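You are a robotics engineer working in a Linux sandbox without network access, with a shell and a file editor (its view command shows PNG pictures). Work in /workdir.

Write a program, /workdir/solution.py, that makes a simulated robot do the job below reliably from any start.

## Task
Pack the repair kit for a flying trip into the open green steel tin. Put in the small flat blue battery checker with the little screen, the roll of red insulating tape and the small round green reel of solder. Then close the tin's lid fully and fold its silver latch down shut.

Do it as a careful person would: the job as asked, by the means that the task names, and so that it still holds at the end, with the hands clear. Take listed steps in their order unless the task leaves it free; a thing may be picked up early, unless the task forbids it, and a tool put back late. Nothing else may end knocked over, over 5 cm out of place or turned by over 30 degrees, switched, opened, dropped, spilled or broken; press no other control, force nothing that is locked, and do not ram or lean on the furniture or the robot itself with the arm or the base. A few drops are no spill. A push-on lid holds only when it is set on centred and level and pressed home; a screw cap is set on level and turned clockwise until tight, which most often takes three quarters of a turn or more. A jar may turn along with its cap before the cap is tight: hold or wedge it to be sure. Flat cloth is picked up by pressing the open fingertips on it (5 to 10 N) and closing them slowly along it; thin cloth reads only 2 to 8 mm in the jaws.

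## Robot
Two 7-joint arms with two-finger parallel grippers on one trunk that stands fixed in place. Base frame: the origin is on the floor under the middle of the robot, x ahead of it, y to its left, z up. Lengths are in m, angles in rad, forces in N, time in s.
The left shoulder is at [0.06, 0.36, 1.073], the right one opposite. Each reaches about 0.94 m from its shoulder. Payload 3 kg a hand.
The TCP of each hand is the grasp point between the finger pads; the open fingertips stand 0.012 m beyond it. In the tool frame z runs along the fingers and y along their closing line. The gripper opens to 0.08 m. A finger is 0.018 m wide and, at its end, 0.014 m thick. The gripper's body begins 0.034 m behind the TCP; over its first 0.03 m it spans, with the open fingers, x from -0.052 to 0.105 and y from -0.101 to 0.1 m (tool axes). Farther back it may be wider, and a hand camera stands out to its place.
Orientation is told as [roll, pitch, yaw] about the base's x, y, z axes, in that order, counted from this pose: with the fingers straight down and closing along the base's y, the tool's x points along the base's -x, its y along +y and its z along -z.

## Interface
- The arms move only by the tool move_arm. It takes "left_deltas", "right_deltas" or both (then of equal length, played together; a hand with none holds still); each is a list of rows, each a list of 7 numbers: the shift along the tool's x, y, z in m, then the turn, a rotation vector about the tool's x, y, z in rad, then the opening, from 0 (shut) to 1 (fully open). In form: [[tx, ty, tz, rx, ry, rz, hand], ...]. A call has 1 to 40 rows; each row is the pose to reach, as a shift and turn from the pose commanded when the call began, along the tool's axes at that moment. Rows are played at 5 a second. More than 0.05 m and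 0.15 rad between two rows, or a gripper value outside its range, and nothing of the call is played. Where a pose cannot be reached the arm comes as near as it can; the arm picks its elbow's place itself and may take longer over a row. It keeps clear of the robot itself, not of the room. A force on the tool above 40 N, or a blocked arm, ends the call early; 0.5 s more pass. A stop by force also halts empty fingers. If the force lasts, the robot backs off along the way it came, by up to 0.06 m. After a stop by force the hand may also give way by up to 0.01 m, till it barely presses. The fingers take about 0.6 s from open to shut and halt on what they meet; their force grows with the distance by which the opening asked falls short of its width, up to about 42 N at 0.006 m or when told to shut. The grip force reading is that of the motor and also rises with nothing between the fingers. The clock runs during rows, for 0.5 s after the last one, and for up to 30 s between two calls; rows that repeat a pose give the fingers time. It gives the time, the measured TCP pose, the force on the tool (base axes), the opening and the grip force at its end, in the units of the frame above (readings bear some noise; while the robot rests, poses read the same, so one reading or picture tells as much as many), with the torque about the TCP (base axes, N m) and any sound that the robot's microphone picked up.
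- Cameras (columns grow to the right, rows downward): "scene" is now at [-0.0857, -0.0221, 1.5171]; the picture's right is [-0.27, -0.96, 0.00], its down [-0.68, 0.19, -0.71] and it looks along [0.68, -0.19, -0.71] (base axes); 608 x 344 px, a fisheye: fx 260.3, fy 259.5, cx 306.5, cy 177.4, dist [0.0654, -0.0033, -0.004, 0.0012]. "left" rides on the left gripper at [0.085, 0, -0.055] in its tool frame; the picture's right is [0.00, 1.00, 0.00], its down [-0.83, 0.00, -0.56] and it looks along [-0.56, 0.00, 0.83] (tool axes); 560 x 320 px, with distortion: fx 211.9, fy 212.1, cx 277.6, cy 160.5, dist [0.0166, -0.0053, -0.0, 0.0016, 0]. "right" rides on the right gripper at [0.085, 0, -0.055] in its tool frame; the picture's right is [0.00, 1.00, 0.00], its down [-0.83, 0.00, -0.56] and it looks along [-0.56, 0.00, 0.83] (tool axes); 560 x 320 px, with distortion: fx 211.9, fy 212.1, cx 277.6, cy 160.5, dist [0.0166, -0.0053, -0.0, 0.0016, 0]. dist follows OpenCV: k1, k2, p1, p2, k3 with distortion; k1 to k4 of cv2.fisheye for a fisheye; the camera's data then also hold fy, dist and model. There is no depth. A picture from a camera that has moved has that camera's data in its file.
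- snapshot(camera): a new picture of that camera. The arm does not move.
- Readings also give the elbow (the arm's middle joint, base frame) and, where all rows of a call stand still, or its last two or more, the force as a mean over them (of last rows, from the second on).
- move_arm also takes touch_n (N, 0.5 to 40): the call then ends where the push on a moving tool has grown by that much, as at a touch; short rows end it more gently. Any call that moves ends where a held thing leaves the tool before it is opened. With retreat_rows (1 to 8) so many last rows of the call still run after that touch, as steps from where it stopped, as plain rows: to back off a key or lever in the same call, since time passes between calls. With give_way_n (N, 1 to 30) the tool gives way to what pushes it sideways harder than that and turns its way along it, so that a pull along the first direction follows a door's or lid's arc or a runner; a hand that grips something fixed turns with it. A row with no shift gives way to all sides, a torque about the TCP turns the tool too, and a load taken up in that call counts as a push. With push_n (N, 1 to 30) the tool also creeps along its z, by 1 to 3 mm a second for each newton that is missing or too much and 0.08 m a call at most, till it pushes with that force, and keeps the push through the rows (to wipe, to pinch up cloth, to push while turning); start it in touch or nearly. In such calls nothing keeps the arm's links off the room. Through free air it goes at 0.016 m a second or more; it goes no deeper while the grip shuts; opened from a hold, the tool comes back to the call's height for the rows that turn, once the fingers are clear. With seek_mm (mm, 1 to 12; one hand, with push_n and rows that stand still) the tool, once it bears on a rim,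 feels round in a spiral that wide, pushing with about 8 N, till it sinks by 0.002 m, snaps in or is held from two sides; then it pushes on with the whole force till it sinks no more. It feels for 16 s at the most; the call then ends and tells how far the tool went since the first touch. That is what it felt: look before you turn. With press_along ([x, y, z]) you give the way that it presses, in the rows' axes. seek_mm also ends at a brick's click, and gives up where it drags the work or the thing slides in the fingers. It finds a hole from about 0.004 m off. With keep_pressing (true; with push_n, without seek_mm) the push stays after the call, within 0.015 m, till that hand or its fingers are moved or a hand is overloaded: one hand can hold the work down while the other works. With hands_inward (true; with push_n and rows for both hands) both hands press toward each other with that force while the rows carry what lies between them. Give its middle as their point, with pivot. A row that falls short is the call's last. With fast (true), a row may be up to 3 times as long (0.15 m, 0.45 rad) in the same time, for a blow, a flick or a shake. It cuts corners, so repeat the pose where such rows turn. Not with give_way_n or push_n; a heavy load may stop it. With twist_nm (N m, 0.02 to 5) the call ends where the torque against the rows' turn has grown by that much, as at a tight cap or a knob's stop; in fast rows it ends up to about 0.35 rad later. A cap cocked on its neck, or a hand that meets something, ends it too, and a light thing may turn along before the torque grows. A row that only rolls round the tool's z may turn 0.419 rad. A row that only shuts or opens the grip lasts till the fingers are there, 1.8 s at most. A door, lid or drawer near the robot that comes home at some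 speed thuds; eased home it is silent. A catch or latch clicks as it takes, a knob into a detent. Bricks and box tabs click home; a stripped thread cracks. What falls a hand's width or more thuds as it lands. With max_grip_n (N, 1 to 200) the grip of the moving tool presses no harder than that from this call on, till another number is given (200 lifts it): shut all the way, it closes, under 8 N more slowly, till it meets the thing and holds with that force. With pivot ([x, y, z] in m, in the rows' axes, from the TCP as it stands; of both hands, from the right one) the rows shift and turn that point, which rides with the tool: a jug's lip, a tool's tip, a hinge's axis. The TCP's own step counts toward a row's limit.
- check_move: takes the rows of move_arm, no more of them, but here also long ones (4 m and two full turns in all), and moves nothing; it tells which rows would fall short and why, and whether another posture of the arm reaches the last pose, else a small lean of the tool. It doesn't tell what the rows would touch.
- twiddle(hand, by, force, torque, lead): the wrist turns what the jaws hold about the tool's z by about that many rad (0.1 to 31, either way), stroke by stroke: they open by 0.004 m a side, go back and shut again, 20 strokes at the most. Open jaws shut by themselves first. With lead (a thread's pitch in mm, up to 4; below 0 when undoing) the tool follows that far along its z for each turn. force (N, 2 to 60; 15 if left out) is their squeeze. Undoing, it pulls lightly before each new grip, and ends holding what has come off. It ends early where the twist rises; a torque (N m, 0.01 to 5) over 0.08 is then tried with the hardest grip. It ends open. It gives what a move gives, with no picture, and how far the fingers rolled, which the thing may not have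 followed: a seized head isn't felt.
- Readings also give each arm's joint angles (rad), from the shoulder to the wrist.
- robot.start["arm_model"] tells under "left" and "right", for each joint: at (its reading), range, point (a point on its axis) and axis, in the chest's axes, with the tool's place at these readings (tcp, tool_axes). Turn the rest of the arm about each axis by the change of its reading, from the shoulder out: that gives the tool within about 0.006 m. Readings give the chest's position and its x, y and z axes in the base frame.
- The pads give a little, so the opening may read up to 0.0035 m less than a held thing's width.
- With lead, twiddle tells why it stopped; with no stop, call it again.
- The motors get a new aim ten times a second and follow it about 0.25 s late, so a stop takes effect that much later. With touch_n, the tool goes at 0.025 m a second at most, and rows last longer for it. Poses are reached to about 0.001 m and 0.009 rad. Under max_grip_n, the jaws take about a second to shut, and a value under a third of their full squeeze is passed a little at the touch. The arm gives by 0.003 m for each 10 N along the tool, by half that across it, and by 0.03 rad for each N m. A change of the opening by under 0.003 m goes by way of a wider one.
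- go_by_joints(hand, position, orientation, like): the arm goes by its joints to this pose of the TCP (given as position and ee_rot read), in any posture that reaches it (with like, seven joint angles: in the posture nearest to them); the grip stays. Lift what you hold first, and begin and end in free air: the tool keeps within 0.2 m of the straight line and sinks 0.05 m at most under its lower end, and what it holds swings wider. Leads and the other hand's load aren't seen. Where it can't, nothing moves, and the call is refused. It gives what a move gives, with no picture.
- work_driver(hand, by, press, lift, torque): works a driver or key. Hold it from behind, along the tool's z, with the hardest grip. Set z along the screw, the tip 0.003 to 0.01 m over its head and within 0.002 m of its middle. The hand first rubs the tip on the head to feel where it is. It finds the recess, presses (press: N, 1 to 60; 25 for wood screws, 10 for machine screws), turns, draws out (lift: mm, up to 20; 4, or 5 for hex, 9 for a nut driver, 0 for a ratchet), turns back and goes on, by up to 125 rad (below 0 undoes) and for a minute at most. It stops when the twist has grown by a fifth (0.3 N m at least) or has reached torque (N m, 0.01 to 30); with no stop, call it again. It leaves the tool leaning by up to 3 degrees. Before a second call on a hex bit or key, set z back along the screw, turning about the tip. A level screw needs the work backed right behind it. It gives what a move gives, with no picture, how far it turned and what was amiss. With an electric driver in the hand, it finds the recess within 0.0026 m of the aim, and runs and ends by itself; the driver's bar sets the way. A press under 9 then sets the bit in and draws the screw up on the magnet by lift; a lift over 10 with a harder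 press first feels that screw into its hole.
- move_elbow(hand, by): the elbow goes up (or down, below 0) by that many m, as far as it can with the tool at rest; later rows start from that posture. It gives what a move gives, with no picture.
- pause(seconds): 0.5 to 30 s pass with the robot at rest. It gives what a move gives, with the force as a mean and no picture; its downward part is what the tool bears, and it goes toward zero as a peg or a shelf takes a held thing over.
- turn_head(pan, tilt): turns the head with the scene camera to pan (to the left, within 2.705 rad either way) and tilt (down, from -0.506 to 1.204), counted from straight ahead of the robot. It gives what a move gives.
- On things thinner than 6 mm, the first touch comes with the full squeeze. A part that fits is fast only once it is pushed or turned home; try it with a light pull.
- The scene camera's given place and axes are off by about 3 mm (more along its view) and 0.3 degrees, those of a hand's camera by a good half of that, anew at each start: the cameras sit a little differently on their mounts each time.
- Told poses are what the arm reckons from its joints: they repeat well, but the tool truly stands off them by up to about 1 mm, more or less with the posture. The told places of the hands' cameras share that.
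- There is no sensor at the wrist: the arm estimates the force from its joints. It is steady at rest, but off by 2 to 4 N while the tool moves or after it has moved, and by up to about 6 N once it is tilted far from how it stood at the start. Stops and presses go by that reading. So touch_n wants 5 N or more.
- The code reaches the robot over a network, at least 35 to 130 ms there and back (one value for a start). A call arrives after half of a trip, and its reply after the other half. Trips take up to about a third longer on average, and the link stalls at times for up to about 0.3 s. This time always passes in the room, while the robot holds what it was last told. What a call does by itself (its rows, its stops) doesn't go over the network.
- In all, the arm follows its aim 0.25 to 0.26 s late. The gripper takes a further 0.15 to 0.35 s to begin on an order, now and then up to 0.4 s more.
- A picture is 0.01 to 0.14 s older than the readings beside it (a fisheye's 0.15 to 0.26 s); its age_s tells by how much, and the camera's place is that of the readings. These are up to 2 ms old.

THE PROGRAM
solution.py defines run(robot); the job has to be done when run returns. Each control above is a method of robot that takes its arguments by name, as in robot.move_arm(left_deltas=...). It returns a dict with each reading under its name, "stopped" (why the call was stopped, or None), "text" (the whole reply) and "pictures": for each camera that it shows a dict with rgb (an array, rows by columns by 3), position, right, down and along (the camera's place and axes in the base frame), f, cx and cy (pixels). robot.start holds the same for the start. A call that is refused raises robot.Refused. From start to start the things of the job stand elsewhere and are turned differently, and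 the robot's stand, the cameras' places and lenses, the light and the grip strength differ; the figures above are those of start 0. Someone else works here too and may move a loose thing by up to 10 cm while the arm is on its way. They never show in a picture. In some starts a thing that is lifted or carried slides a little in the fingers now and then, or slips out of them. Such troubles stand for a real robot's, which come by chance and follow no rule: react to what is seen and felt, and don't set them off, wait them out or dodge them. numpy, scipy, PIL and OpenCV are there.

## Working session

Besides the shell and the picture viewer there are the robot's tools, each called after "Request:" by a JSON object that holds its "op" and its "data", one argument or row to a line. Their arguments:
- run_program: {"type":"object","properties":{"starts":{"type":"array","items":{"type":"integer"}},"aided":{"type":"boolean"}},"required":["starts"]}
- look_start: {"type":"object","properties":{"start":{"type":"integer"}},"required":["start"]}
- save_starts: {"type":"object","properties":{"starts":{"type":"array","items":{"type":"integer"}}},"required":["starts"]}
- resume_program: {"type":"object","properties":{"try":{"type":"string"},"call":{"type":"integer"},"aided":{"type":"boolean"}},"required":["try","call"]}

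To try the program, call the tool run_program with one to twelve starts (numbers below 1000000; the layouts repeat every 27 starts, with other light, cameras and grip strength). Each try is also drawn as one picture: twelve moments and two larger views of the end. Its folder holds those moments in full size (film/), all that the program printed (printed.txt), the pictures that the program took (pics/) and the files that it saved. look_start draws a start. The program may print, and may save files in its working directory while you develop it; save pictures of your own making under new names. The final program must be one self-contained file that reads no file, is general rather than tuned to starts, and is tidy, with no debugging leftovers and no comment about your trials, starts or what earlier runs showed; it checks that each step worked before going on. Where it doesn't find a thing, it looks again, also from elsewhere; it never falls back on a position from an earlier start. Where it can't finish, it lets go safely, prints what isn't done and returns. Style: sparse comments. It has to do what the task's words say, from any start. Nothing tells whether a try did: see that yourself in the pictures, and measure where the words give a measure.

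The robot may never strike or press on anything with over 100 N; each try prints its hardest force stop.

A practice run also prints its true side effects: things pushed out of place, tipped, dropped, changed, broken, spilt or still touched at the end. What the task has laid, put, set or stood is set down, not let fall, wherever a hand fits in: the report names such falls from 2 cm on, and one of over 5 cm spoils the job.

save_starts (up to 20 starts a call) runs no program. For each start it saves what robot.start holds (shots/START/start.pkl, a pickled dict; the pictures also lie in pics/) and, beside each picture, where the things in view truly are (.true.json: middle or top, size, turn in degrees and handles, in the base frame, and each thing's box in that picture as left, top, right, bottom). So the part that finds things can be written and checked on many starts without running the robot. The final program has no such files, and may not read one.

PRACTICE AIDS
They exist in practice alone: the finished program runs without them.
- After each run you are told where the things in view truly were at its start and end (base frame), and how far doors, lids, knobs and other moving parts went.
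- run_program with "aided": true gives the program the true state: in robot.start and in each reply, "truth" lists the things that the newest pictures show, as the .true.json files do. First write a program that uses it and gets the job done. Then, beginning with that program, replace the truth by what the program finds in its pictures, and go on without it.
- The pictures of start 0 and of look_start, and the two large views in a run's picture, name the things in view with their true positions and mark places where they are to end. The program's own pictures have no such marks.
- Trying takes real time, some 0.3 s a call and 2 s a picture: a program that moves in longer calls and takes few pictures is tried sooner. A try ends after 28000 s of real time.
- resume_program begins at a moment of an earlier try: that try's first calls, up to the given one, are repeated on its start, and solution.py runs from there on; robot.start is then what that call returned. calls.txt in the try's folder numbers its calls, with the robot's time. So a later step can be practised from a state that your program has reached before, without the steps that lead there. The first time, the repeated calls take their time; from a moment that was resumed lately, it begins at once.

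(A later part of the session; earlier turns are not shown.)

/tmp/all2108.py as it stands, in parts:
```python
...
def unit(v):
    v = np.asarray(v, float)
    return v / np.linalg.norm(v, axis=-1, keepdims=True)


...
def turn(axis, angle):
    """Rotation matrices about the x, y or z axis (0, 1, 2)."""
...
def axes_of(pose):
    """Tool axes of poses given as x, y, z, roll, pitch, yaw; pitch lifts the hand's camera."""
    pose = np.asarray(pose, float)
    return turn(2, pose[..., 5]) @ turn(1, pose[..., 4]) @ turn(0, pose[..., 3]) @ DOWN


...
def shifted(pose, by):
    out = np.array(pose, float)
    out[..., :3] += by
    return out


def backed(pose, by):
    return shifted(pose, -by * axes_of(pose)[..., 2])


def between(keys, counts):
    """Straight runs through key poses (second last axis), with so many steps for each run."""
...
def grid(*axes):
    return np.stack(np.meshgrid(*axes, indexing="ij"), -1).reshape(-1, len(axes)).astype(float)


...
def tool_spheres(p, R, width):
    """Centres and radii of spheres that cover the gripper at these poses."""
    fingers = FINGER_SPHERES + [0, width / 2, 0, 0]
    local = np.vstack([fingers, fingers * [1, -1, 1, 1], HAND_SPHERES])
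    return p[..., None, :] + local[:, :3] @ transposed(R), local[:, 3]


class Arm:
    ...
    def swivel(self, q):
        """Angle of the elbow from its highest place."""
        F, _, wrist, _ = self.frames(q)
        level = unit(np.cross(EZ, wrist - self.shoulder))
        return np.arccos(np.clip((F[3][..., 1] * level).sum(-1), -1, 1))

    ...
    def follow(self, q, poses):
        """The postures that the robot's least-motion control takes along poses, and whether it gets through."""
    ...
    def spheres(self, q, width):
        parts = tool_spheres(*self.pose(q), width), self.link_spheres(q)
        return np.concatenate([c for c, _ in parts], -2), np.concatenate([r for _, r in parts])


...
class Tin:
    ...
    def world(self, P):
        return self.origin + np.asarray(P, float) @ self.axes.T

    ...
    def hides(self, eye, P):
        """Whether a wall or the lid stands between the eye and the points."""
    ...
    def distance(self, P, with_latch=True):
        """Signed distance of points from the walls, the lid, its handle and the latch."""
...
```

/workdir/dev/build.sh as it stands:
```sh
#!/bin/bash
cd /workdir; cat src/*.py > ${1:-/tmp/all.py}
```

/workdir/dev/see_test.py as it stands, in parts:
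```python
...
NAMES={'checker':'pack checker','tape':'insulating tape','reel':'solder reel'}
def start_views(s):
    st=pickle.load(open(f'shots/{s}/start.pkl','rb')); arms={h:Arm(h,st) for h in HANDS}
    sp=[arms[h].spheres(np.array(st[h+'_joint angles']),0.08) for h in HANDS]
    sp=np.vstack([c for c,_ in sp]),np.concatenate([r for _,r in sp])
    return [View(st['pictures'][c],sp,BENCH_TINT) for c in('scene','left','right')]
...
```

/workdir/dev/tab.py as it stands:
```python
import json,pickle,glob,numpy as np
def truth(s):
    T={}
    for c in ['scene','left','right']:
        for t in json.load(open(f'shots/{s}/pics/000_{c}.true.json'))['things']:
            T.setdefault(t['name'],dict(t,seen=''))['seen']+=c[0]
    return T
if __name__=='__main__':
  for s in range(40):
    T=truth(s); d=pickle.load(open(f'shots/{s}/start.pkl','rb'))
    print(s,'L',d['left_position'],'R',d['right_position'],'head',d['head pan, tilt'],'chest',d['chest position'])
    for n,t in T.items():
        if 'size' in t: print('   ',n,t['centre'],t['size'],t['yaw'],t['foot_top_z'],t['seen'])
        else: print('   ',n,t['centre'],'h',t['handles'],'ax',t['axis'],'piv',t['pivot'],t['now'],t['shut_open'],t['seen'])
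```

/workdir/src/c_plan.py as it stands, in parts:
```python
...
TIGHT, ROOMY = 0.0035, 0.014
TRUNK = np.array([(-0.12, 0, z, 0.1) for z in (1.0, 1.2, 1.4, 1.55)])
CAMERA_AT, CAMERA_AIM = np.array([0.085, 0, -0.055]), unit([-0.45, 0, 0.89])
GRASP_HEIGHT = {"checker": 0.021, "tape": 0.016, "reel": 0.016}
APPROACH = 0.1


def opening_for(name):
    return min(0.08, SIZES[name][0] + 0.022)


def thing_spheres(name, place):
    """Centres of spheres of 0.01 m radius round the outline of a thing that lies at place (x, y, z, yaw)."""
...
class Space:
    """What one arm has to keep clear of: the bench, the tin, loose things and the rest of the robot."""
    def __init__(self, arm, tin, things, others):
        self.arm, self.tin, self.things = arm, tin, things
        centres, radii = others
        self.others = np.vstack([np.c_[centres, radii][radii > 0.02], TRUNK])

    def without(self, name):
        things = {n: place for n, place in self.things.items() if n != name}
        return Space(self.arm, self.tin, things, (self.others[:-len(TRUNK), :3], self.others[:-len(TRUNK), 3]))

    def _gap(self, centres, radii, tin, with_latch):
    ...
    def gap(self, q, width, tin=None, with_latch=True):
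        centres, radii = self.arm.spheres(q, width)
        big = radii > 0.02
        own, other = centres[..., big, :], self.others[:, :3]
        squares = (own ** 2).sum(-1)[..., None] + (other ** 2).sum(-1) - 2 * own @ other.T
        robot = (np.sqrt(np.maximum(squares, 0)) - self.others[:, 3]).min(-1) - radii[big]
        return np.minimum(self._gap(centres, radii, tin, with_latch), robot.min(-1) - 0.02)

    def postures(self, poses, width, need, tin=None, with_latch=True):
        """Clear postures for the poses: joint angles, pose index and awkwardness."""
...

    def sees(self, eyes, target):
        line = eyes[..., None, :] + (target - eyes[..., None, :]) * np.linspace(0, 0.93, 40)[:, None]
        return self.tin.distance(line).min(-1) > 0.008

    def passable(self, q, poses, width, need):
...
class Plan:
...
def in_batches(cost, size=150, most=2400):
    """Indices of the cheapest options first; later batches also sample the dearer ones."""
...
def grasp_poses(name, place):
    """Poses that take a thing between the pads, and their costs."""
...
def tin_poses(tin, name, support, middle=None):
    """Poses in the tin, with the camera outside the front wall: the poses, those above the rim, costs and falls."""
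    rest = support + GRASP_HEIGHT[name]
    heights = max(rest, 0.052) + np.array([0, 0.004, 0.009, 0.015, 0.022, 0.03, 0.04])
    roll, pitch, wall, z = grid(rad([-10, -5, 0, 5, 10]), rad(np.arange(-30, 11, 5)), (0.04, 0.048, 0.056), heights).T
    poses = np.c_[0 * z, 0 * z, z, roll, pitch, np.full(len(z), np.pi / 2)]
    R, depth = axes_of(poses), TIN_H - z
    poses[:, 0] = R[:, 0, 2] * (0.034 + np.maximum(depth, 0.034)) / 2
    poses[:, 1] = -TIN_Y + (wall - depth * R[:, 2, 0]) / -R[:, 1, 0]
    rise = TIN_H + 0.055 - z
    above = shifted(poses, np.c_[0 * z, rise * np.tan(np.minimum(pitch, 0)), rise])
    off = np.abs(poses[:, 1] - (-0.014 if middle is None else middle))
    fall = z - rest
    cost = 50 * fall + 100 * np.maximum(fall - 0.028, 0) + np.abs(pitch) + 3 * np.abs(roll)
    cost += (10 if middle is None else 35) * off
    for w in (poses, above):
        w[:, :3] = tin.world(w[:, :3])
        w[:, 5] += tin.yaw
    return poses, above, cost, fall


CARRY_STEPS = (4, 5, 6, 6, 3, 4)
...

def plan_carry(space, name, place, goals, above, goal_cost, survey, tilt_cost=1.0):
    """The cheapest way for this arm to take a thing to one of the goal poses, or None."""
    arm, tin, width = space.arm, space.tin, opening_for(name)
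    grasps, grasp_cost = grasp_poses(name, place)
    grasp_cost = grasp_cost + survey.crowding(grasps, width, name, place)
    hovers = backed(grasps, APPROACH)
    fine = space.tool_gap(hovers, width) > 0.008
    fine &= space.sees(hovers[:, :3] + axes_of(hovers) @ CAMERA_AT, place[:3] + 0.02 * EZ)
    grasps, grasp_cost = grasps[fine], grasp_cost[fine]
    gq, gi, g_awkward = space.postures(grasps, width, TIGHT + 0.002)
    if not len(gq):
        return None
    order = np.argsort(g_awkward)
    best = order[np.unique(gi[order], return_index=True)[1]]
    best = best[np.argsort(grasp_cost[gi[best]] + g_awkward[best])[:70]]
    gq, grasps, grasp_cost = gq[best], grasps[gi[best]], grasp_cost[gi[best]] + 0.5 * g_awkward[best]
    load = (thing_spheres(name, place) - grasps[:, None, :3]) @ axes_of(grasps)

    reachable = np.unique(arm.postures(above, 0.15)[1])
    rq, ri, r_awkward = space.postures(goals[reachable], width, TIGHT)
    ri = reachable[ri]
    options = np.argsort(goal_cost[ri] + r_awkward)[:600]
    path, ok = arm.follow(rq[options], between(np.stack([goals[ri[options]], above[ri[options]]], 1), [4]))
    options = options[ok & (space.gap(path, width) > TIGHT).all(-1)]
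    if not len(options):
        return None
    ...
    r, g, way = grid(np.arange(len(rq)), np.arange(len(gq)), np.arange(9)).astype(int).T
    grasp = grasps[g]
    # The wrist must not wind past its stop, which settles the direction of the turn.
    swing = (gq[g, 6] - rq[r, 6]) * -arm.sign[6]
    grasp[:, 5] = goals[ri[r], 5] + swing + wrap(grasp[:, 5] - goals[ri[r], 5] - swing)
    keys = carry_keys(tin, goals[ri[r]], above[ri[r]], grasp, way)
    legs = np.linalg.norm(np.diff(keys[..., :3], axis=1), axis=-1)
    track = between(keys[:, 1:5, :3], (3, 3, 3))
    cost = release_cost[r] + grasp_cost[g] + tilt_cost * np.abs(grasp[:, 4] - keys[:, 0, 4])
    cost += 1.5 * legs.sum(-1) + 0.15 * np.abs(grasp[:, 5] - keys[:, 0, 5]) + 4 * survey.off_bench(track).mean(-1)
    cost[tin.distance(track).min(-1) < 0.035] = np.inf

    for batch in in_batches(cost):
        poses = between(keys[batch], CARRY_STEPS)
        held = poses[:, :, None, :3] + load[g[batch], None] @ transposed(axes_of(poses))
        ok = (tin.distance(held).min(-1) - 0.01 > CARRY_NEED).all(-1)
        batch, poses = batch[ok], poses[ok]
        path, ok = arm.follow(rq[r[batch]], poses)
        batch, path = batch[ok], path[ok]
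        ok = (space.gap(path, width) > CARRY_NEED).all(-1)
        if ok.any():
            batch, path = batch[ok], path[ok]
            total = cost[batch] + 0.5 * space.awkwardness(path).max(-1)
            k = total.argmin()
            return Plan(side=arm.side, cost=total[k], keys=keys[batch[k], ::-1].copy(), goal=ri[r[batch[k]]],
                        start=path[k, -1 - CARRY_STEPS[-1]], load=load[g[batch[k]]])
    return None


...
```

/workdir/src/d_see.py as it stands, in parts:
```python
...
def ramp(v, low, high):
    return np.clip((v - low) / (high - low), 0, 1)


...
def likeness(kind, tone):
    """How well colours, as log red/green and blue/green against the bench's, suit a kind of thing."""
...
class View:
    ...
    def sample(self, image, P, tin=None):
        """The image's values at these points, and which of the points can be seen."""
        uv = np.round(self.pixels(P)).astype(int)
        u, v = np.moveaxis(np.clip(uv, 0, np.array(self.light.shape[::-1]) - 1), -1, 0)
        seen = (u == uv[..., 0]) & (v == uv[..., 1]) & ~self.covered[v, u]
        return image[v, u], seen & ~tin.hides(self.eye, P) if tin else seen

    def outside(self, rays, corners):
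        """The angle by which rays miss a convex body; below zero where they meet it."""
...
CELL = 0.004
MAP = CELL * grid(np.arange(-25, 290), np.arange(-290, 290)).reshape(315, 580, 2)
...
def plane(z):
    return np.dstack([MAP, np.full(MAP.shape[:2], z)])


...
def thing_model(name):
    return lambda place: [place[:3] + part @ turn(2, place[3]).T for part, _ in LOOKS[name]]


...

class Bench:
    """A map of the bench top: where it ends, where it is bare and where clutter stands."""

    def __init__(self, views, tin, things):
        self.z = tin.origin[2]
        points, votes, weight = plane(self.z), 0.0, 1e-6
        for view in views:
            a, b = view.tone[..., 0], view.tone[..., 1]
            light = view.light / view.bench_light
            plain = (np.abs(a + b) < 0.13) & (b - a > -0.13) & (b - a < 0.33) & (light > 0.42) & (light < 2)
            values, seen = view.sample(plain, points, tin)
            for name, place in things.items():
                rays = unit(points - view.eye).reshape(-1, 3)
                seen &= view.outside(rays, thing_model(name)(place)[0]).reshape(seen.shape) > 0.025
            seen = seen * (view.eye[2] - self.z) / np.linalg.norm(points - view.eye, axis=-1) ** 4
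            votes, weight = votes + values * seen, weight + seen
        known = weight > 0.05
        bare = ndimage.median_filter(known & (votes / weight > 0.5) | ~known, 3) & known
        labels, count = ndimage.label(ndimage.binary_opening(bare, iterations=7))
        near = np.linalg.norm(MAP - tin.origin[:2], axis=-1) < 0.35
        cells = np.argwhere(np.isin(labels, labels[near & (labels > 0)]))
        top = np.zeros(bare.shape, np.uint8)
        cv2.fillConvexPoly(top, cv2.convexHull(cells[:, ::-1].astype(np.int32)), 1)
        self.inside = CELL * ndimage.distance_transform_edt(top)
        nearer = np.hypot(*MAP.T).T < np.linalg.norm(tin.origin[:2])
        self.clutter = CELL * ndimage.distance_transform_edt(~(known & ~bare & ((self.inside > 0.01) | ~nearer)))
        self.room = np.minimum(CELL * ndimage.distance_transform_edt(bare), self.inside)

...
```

View /tmp/s1.png

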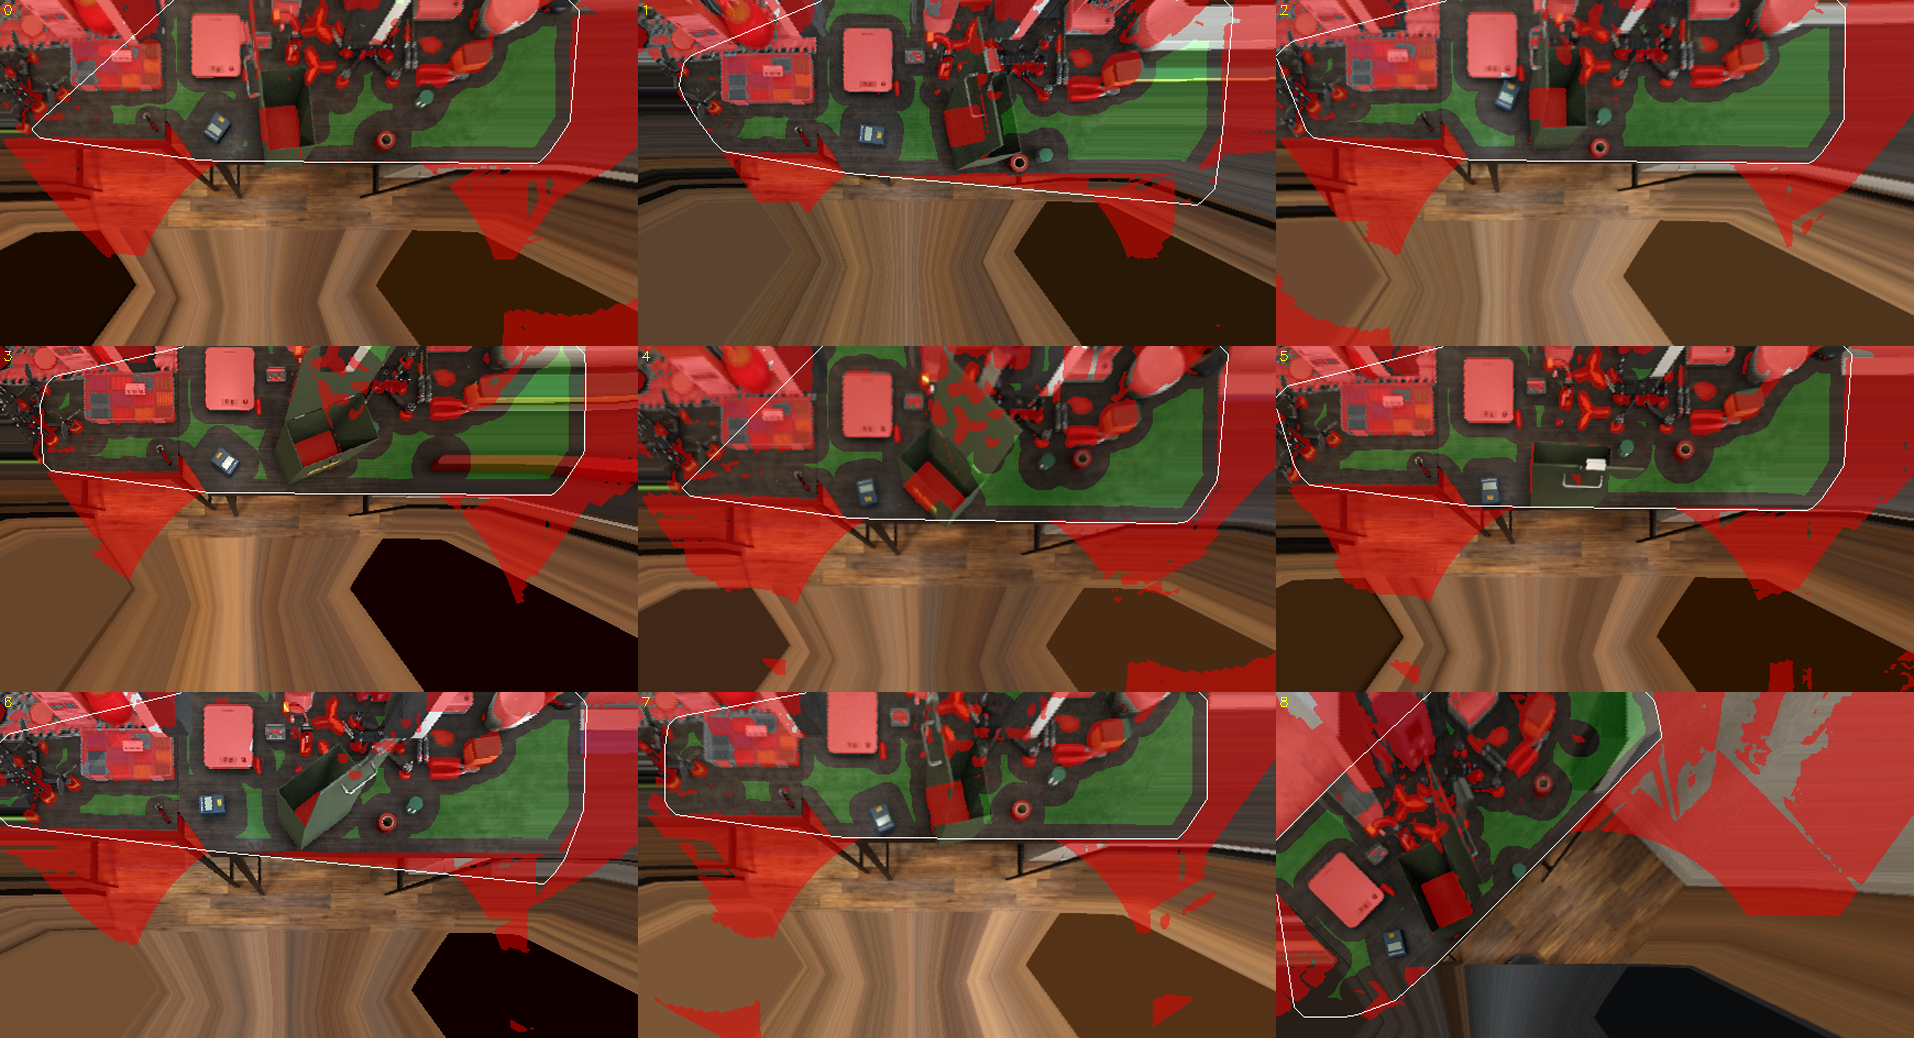

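```bash
cd /workdir; python3 - <<'E'
p='src/d_see.py'; s=open(p).read()
a=s.index("class Bench:")
s=s[:a]+'''def seen_in_tin(view, name, tin, z):
    """The share of a thing's top that shows in the tin by its colour, and the middle of that."""
    points = tin.world(grid(np.arange(-0.106, 0.107, 0.002), np.arange(-0.062, 0.063, 0.002), [z]))
    values, seen = view.sample(likeness(name, view.tone), points, tin)
    shown = (values > 0.6) & seen
    width, length, _ = SIZES[name]
    return shown.sum() * 0.002 ** 2 / (width * length), points[shown].mean(0) if shown.any() else None


class Bench:
    """A map of the bench top: where it ends, where it is bare and where clutter stands."""

    def __init__(self, views, tin, things):
        self.z = tin.origin[2]
        points, votes, weight, under = plane(self.z), 0.0, 1e-6, True
        for view in views:
            a, b = view.tone[..., 0], view.tone[..., 1]
            light = view.light / view.bench_light
            plain = (np.abs(a + b) < 0.13) & (b - a > -0.13) & (b - a < 0.33) & (light > 0.42) & (light < 2)
            values, seen = view.sample(plain, points, tin)
            rays = unit(points - view.eye).reshape(-1, 3)
            for name, place in things.items():
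                seen &= view.outside(rays, thing_model(name)(place)[0]).reshape(seen.shape) > 0.025
            seen = seen * (view.eye[2] - self.z) / np.linalg.norm(points - view.eye, axis=-1) ** 4
            votes, weight = votes + values * seen, weight + seen
        plain, known = votes / weight, weight > 0.05
        for place in things.values():
            under = ~known & (np.linalg.norm(MAP - place[:2], axis=-1) < 0.085)
            plain[under], known[under] = 1, True
        bare = ndimage.median_filter((plain > 0.5) | ~known, 3) & known
        away = np.linalg.norm(MAP - tin.origin[:2], axis=-1)
        labels, _ = ndimage.label(ndimage.binary_opening(bare & (plain > 0.75) & (away < 0.7), iterations=7))
        cells = np.argwhere(np.isin(labels, labels[(away < 0.35) & (labels > 0)]) | (away < 0.06))
        top = np.zeros(bare.shape, np.uint8)
        cv2.fillConvexPoly(top, cv2.convexHull(cells[:, ::-1].astype(np.int32)), 1)
        self.inside = CELL * ndimage.distance_transform_edt(top)
        behind = MAP @ unit(tin.origin[:2]) > np.linalg.norm(tin.origin[:2]) + 0.1
        self.clutter = CELL * ndimage.distance_transform_edt(~(known & ~bare & ((self.inside > 0.012) | behind)))
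        self.room = np.minimum(CELL * ndimage.distance_transform_edt(bare), self.inside)

    @staticmethod
    def at(values, P):
        cell = np.clip(np.round((P[..., :2] - MAP[0, 0]) / CELL).astype(int), 0, np.array(values.shape) - 1)
        return values[cell[..., 0], cell[..., 1]]

    def off_bench(self, P):
        return ramp(self.at(self.inside, P), 0.05, 0.0)

    def free(self, P, things):
        """The distance from points to the bench's edge, to clutter and to these things."""
        gaps = [np.linalg.norm(P[..., :2] - place[:2], axis=-1) - SIZES[name][1] / 2 for name, place in things.items()]
        return np.min([self.at(self.room, P)] + gaps, 0)

    def crowding(self, poses, width):
        """A cost for the low parts of the hand that come over clutter."""
        centres, radii = tool_spheres(poses[..., :3], axes_of(poses), width)
        over = ramp(radii - self.at(self.clutter, centres), -0.006, 0.004)
        return (over * np.interp(centres[..., 2] - radii - self.z, (0.01, 0.03, 0.08), (6, 2, 0))).max(-1)
'''.replace("points, votes, weight, under = plane(self.z), 0.0, 1e-6, True","points, votes, weight = plane(self.z), 0.0, 1e-6")
open(p,'w').write(s)

p='src/c_plan.py'; s=open(p).read()
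s=s.replace('''GRASP_HEIGHT = {"checker": 0.021,''','''GRASP_HEIGHT = {"checker": 0.018,''')
s=s.replace('''        centres, radii = others
        self.others = np.vstack([np.c_[centres, radii][radii > 0.02], TRUNK])

    def without(self, name):
        things = {n: place for n, place in self.things.items() if n != name}
        return Space(self.arm, self.tin, things, (self.others[:-len(TRUNK), :3], self.others[:-len(TRUNK), 3]))
''','''        centres, radii = others
        self.others = np.vstack([np.c_[centres, radii][radii > 0.02], TRUNK])
''')
s=s.replace('''    def sees(self, eyes, target):
        line = eyes[..., None, :] + (target - eyes[..., None, :]) * np.linspace(0, 0.93, 40)[:, None]
        return self.tin.distance(line).min(-1) > 0.008
''','''    def sees(self, eyes, target, radius=0.025):
        rim = target + radius * np.array([EX, -EX, EY, -EY])
        return ~self.tin.hides(eyes[:, None], rim).any(-1)
''')
s=s.replace('''    return poses, above, cost, fall
''','''    keep = fall < HIGHEST_FALL
    return Plan(poses=poses[keep], above=above[keep], cost=cost[keep], fall=fall[keep], tilt_cost=1.0)


def bench_poses(name, place, bench):
    """Poses that set a thing down at a place on the bench."""
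    poses, cost = grasp_poses(name, place)
    keep = (np.linalg.norm(poses[:, :2] - place[:2], axis=-1) < 0.001) & (np.abs(poses[:, 4]) < rad(25))
    if name == "checker":
        keep &= np.abs(np.cos(poses[:, 5] - place[3])) < 0.01
    poses = shifted(poses[keep], 0.002 * EZ)
    cost = cost[keep] + bench.crowding(poses, opening_for(name))
    return Plan(poses=poses, above=shifted(poses, 0.17 * EZ), cost=cost, fall=0 * cost, tilt_cost=30.0)
''')
s=s.replace('''"""Poses in the tin, with the camera outside the front wall: the poses, those above the rim, costs and falls."""''','''"""Poses that let a thing go deep in the tin; the hand fits only with its camera outside the front wall."""''')
s=s.replace("APPROACH = 0.1\n","APPROACH, HIGHEST_FALL = 0.1, 0.045\n")
s=s.replace('''def plan_carry(space, name, place, goals, above, goal_cost, survey, tilt_cost=1.0):
    """The cheapest way for this arm to take a thing to one of the goal poses, or None."""
    arm, tin, width = space.arm, space.tin, opening_for(name)
''','''def plan_carry(space, bench, name, place, target):
    """The cheapest way for this arm to take a thing to one of the target's poses, or None."""
    arm, tin, width = space.arm, space.tin, opening_for(name)
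    goals, above, goal_cost = target.poses, target.above, target.cost
''')
s=s.replace("survey.crowding(grasps, width, name, place)","bench.crowding(grasps, width)").replace("survey.off_bench","bench.off_bench").replace("+ tilt_cost * np.abs","+ target.tilt_cost * np.abs")
s=s.replace('''    load = (thing_spheres(name, place) - grasps[:, None, :3]) @ axes_of(grasps)
''','''    # The closing jaws turn the thing square to them.
    load = np.array([thing_spheres(name, np.r_[place[:3], yaw + np.pi / 2]) for yaw in grasps[:, 5]])
    load = (load - grasps[:, None, :3]) @ axes_of(grasps)
''')
s=s.replace('''            return Plan(side=arm.side, cost=total[k], keys=keys[batch[k], ::-1].copy(), goal=ri[r[batch[k]]],
                        start=path[k, -1 - CARRY_STEPS[-1]], load=load[g[batch[k]]])
    return None
''','''            return Plan(side=arm.side, cost=total[k], keys=keys[batch[k], ::-1].copy(), load=load[g[batch[k]]],
                        fall=target.fall[ri[r[batch[k]]]], start=path[k, -1 - CARRY_STEPS[-1]], spot=None)
    return None


def cheapest(plans):
    return min(filter(None, plans), key=lambda plan: plan.cost, default=None)


def reach_cost(space, poses, width):
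    """For each pose, how awkward it is to reach; without end where it cannot be done."""
    _, index, awkward = space.postures(poses, width, TIGHT)
    cost = np.full(len(poses), np.inf)
    np.minimum.at(cost, index, awkward)
    return cost


def plan_relay(spaces, bench, name, place, target, limit):
    """A carry to a bare spot from which the thing goes into the tin better, or None."""
    tin, things, width = spaces[0].tin, spaces[0].things, opening_for(name)
    spots = tin.origin + np.c_[grid(*[np.arange(-0.44, 0.45, 0.04)] * 2), np.zeros(23 ** 2)]
    room = np.minimum(bench.free(spots, things), tin.distance(spots + 0.02 * EZ) - 0.01)
    spots, room = spots[room > 0.052], room[room > 0.052]
    poses = np.zeros((len(spots), 16, 6))
    poses[..., :3], poses[..., 4:] = spots[:, None] + 0.02 * EZ, grid((0, 0.3), tin.yaw + np.arange(8) * np.pi / 4)
    reach = [np.sort(reach_cost(s, poses.reshape(-1, 6), width).reshape(-1, 16))[:, :3].mean(-1) for s in spaces]
    firsts = [i for i in (0, 1) if np.isfinite(reach_cost(spaces[i], grasp_poses(name, place)[0], width)).any()]
    entries = [(reach_cost(space, target.poses, width) + target.cost).min() for space in spaces]
    lengths = 1.5 * np.linalg.norm(spots - tin.world([0, -0.15, 0]), axis=-1) + np.linalg.norm(spots - place[:3], axis=-1)
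    turns = (0, 1, -1, 2) if name == "checker" else (0,)
    options = [(reach[i][k] + reach[j][k] + entries[j] + lengths[k] + 10 * max(0.08 - room[k], 0) + 0.15 * abs(n), i, j, k, n)
               for i in firsts for j in (0, 1) for k in range(len(spots)) for n in turns]
    tried, best = [], None
    for cost, i, j, k, n in sorted(options):
        if not np.isfinite(cost) or len(tried) > (5 if best else 20):
            break
        if any((j, n) == other and np.linalg.norm(spots[k] - at) < 0.07 for other, at in tried):
            continue
        tried.append(((j, n), spots[k]))
        spot = np.r_[spots[k], tin.yaw + n * np.pi / 4]
        onward = plan_carry(spaces[j], bench, name, spot, target)
        plan = onward and onward.cost < limit and plan_carry(spaces[i], bench, name, place, bench_poses(name, spot, bench))
        if plan:
            plan.spot, plan.cost = spot, onward.cost + 0.3 * plan.cost
            best = cheapest([best, plan])
    return best


PRESS_WIDTH = {"checker": 0.0, "tape": 0.036, "reel": 0.0}


def plan_drag(space, bench, name, place):
    """A way to draw a thing out of a tight place with the fingertips pressed on its top, or None."""
    tin, width = space.tin, PRESS_WIDTH[name]
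    length, heading = grid((0.05, 0.08, 0.11), rad(np.arange(0, 360, 20))).T
    shifts = length[:, None] * turn(2, heading)[:, :, 0]
    track = place[:3] + shifts[:, None] * np.linspace(0, 1, 6)[:, None]
    room = np.minimum(bench.free(track, space.things), tin.distance(track + 0.01 * EZ))
    open_air = np.minimum(tin.distance(track[:, -1] + 0.05 * EZ), tin.distance(track[:, -1] + 0.25 * EZ))
    shift_cost = 20 * np.maximum(0.15 - open_air, 0) + 30 * np.maximum(0.07 - room[:, -1], 0) + 3 * length
    shift_cost[room[:, 1:].min(-1) < min(room[0, 0] - 0.002, 0.045)] = np.inf
    rolls = (0,) if width else rad([-12, 0, 12])
    angles = grid(rolls, rad([-20, -10, 0, 15, 30]), rad(np.arange(0, 360, 15)))
    top = place[:3] + turn(2, place[3]) @ ([0, -0.006, 0.02] if name == "checker" else [0, 0, SIZES[name][2]])
    poses = np.c_[np.tile(top, (len(angles), 1)), angles]
    poses = shifted(backed(poses, 0.012), 0.009 * np.abs(np.sin(angles[:, 1:2])) * EZ)
    q, index, awkward = space.postures(poses, width, TIGHT + 0.002)
    a, b = grid(np.arange(len(q)), np.arange(len(shifts))).astype(int).T
    cost = (awkward + np.abs(poses[index, 3:5]) @ [3, 1.5] + bench.crowding(poses[index], width))[a] + shift_cost[b]
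    for batch in in_batches(cost):
        press = poses[index[a[batch]]]
        end = shifted(press, shifts[b[batch]])
        keys = np.stack([backed(press, 0.08), press, end, backed(end, 0.08)], 1)
        back, ok_back = space.arm.follow(q[a[batch]], between(keys[:, 1::-1], [3]))
        path, ok = space.arm.follow(q[a[batch]], between(keys[:, 1:], [4, 3]))
        ok &= ok_back & (space.gap(np.concatenate([back, path], 1), width) > TIGHT).all(-1)
        if ok.any():
            k = ok.argmax()
            return Plan(side=space.arm.side, cost=cost[batch[k]], keys=keys[k], start=back[k, -1])
    return None
''')
open(p,'w').write(s)
E
cat > dev/offline.py <<'E'
import sys; sys.path.insert(0,'dev')
from see_test import *
def setup(s):
    T=truth(s); st=pickle.load(open(f'shots/{s}/start.pkl','rb')); arms={h:Arm(h,st) for h in HANDS}
    t=T['steel battery tin']; tin=Tin(*(np.array([*t['centre'][:2],0.9])+turn(2,rad(t['yaw']))@[0,0.003,0]),rad(t['yaw']))
    things={n:np.array([*T[m]['centre'][:2],0.9,rad(T[m]['yaw'])]) for n,m in NAMES.items()}
    park={}
    for h in HANDS:
        q,_=arms[h].postures(np.array([[0.33,-0.44*arms[h].inward,1.4,0,0,0]]),0.02); park[h]=q[(arms[h].swivel(q)+np.abs(q[:,2])).argmin()]
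    B=Bench(start_views(s),tin,things)
    return arms,tin,things,park,B
def show(p): return f" {p.side} c={p.cost:.1f} fall={p.fall*1000:.0f} g_p={np.degrees(p.keys[0,4]):.0f} rel={np.degrees(p.keys[-1,3:5]).round()} zmax={p.keys[:,2].max():.2f} xmin={p.keys[:,0].min():.2f}"
if __name__=='__main__':
  for s in map(int,sys.argv[1:] or range(27)):
    arms,tin,things,park,B=setup(s); print('start',s,'yaw',round(np.degrees(tin.yaw)))
    support=TIN_FLOOR
    for n in NAMES:
        place=things.pop(n); target=tin_poses(tin,n,support); t0=time.time()
        sp=[Space(arms[h],tin,things,arms[o].spheres(park[o],0.08)) for h,o in zip(HANDS,HANDS[::-1])]
        for attempt in range(3):
            p=cheapest(plan_carry(x,B,n,place,target) for x in sp); out=f'   {n:8s}'+(show(p) if p else ' none')
            if p and (p.fall<0.036 or attempt): break
            r=plan_relay(sp,B,n,place,target,p.cost-1 if p else 99)
            if r: print(out,'-> relay',show(r),r.spot.round(2),f'{time.time()-t0:.1f}s'); place=r.spot; continue
            if p: out+=' (no better relay)'; break
            d=cheapest(plan_drag(x,B,n,place) for x in sp)
            if not d: break
            place=place+np.r_[d.keys[2,:2]-d.keys[1,:2],0,0]; print(out,'-> drag',d.side,round(d.cost,1),np.degrees(d.keys[1,3:]).round(),place.round(2),f'{time.time()-t0:.1f}s')
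        print(out,f'{time.time()-t0:.1f}s',flush=True); support+=0.02
E
export OMP_NUM_THREADS=1; python3 dev/offline.py 2 3 8 16 17 > /tmp/o1 2>&1 & OMP_NUM_THREADS=1 python3 dev/offline.py 19 20 22 23 24 > /tmp/o2 2>&1; wait; cat /tmp/o1 /tmp/o2
```

```text
start 2 yaw 11
   checker  none -> relay  left c=8.8 fall=0 g_p=0 rel=[-0.  0.] zmax=1.09 xmin=0.62 [0.62 0.16 0.9  0.19] 6.1s
   checker  right c=8.5 fall=30 g_p=0 rel=[0. 5.] zmax=1.09 xmin=0.41 7.7s
   tape     right c=2.0 fall=12 g_p=0 rel=[0. 0.] zmax=1.09 xmin=0.56 1.3s
   reel     right c=1.1 fall=0 g_p=0 rel=[0. 0.] zmax=1.09 xmin=0.59 2.0s
start 3 yaw 1
   checker  none -> drag left 1.3 [  0. -20. 315.] [ 0.78  0.42  0.9  -1.99] 16.2s
   checker  left c=5.3 fall=30 g_p=0 rel=[0. 5.] zmax=1.25 xmin=0.66 17.3s
   tape     left c=1.7 fall=12 g_p=0 rel=[0. 0.] zmax=1.09 xmin=0.61 1.9s
   reel     left c=1.2 fall=0 g_p=0 rel=[0. 0.] zmax=1.09 xmin=0.72 1.7s
start 8 yaw -34
   checker  none -> drag left 0.2 [ 0.  0. 45.] [0.78 0.42 0.9  1.52] 3.6s
   checker  none -> drag left 0.2 [  0.   0. 105.] [0.75 0.39 0.9  1.52] 7.2s
   checker  none -> drag left 0.2 [ 0.  0. 90.] [0.8  0.39 0.9  1.52] 11.0s
   checker  none 11.0s
   tape     right c=1.7 fall=12 g_p=0 rel=[0. 0.] zmax=1.09 xmin=0.73 1.7s
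   reel     right c=0.8 fall=0 g_p=0 rel=[0. 0.] zmax=1.09 xmin=0.73 0.9s
start 16 yaw -164
   checker  left c=5.7 fall=30 g_p=0 rel=[5. 0.] zmax=1.09 xmin=0.64 0.9s
   tape     right c=3.1 fall=12 g_p=-10 rel=[0. 0.] zmax=1.25 xmin=0.61 1.7s
   reel     none -> relay  right c=4.0 fall=0 g_p=-10 rel=[0. 0.] zmax=1.09 xmin=0.45 [ 0.68  0.04  0.9  -2.86] 19.3s
   reel     right c=0.8 fall=0 g_p=0 rel=[0. 0.] zmax=1.09 xmin=0.68 21.0s
start 17 yaw 87
   checker  none -> drag left 0.6 [  0.   0. 315.] [0.63 0.42 0.9  1.64] 1.4s
   checker  none -> drag left 0.3 [ 0.  0. 90.] [0.64 0.37 0.9  1.64] 2.9s
   checker  none -> drag left 0.4 [  0.   0. 315.] [0.75 0.37 0.9  1.64] 4.5s
   checker  none 4.5s
   tape     none -> relay  right c=4.0 fall=0 g_p=0 rel=[0. 0.] zmax=1.09 xmin=0.67 [ 0.67 -0.13  0.9   1.52] 7.2s
   tape     left c=3.7 fall=27 g_p=10 rel=[  5. -15.] zmax=1.09 xmin=0.63 8.7s
   reel     left c=3.2 fall=9 g_p=20 rel=[  0. -15.] zmax=1.09 xmin=0.63 1.2s
start 19 yaw 25
   checker  none -> relay  left c=7.0 fall=0 g_p=-10 rel=[ -0. -10.] zmax=1.09 xmin=0.59 [0.59 0.23 0.9  1.22] 13.8s
   checker  right c=6.5 fall=30 g_p=20 rel=[-5.  0.] zmax=1.25 xmin=0.51 14.5s
   tape     right c=2.2 fall=12 g_p=0 rel=[0. 0.] zmax=1.09 xmin=0.64 1.3s
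   reel     right c=1.3 fall=0 g_p=0 rel=[0. 0.] zmax=1.09 xmin=0.64 1.7s
start 20 yaw 128
   checker  none -> drag left 0.2 [ 0.  0. 60.] [ 0.69  0.39  0.9  -3.09] 1.3s
   checker  none -> drag left 0.2 [  0.   0. 105.] [ 0.7   0.34  0.9  -3.09] 2.6s
   checker  none -> drag left 0.2 [  0.   0. 270.] [ 0.69  0.39  0.9  -3.09] 4.0s
   checker  none 4.0s
   tape     left c=9.7 fall=42 g_p=30 rel=[ 10. -20.] zmax=1.25 xmin=0.56 -> relay  left c=6.2 fall=0 g_p=20 rel=[ 0. 20.] zmax=1.25 xmin=0.61 [0.7  0.26 0.9  2.23] 8.8s
   tape     left c=5.1 fall=34 g_p=0 rel=[  5. -20.] zmax=1.09 xmin=0.70 9.5s
   reel     none -> drag right 0.2 [  0.   0. 150.] [ 0.69 -0.36  0.9  -0.47] 5.4s
   reel     none -> drag right 0.2 [  0.   0. 270.] [ 0.74 -0.34  0.9  -0.47] 10.7s
   reel     none -> drag right 0.2 [  0.   0. 150.] [ 0.69 -0.36  0.9  -0.47] 15.8s
   reel     none 15.8s
start 22 yaw 13
   checker  right c=9.9 fall=30 g_p=30 rel=[0. 5.] zmax=1.09 xmin=0.36 0.6s
   tape     right c=1.8 fall=12 g_p=0 rel=[0. 0.] zmax=1.09 xmin=0.62 1.2s
   reel     right c=1.3 fall=0 g_p=0 rel=[0. 0.] zmax=1.09 xmin=0.59 1.7s
start 23 yaw 12
   checker  none -> relay  right c=6.6 fall=0 g_p=30 rel=[-0. 20.] zmax=1.25 xmin=0.59 [ 0.76 -0.13  0.9  -0.58] 4.6s
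   checker  right c=3.1 fall=30 g_p=0 rel=[0. 0.] zmax=1.09 xmin=0.72 5.1s
   tape     right c=1.6 fall=12 g_p=0 rel=[0. 0.] zmax=1.09 xmin=0.72 1.8s
   reel     right c=1.7 fall=0 g_p=-10 rel=[  0. -10.] zmax=1.09 xmin=0.72 1.2s
start 24 yaw 155
   checker  left c=4.3 fall=30 g_p=-10 rel=[0. 0.] zmax=1.09 xmin=0.68 0.3s
   tape     left c=5.3 fall=16 g_p=20 rel=[ 5. -5.] zmax=1.25 xmin=0.58 1.7s
   reel     none -> relay  right c=4.3 fall=0 g_p=0 rel=[0. 0.] zmax=1.09 xmin=0.63 [ 0.63 -0.21  0.9   2.71] 8.8s
   reel     left c=4.0 fall=0 g_p=-10 rel=[ 0. -5.] zmax=1.25 xmin=0.57 10.4s
```

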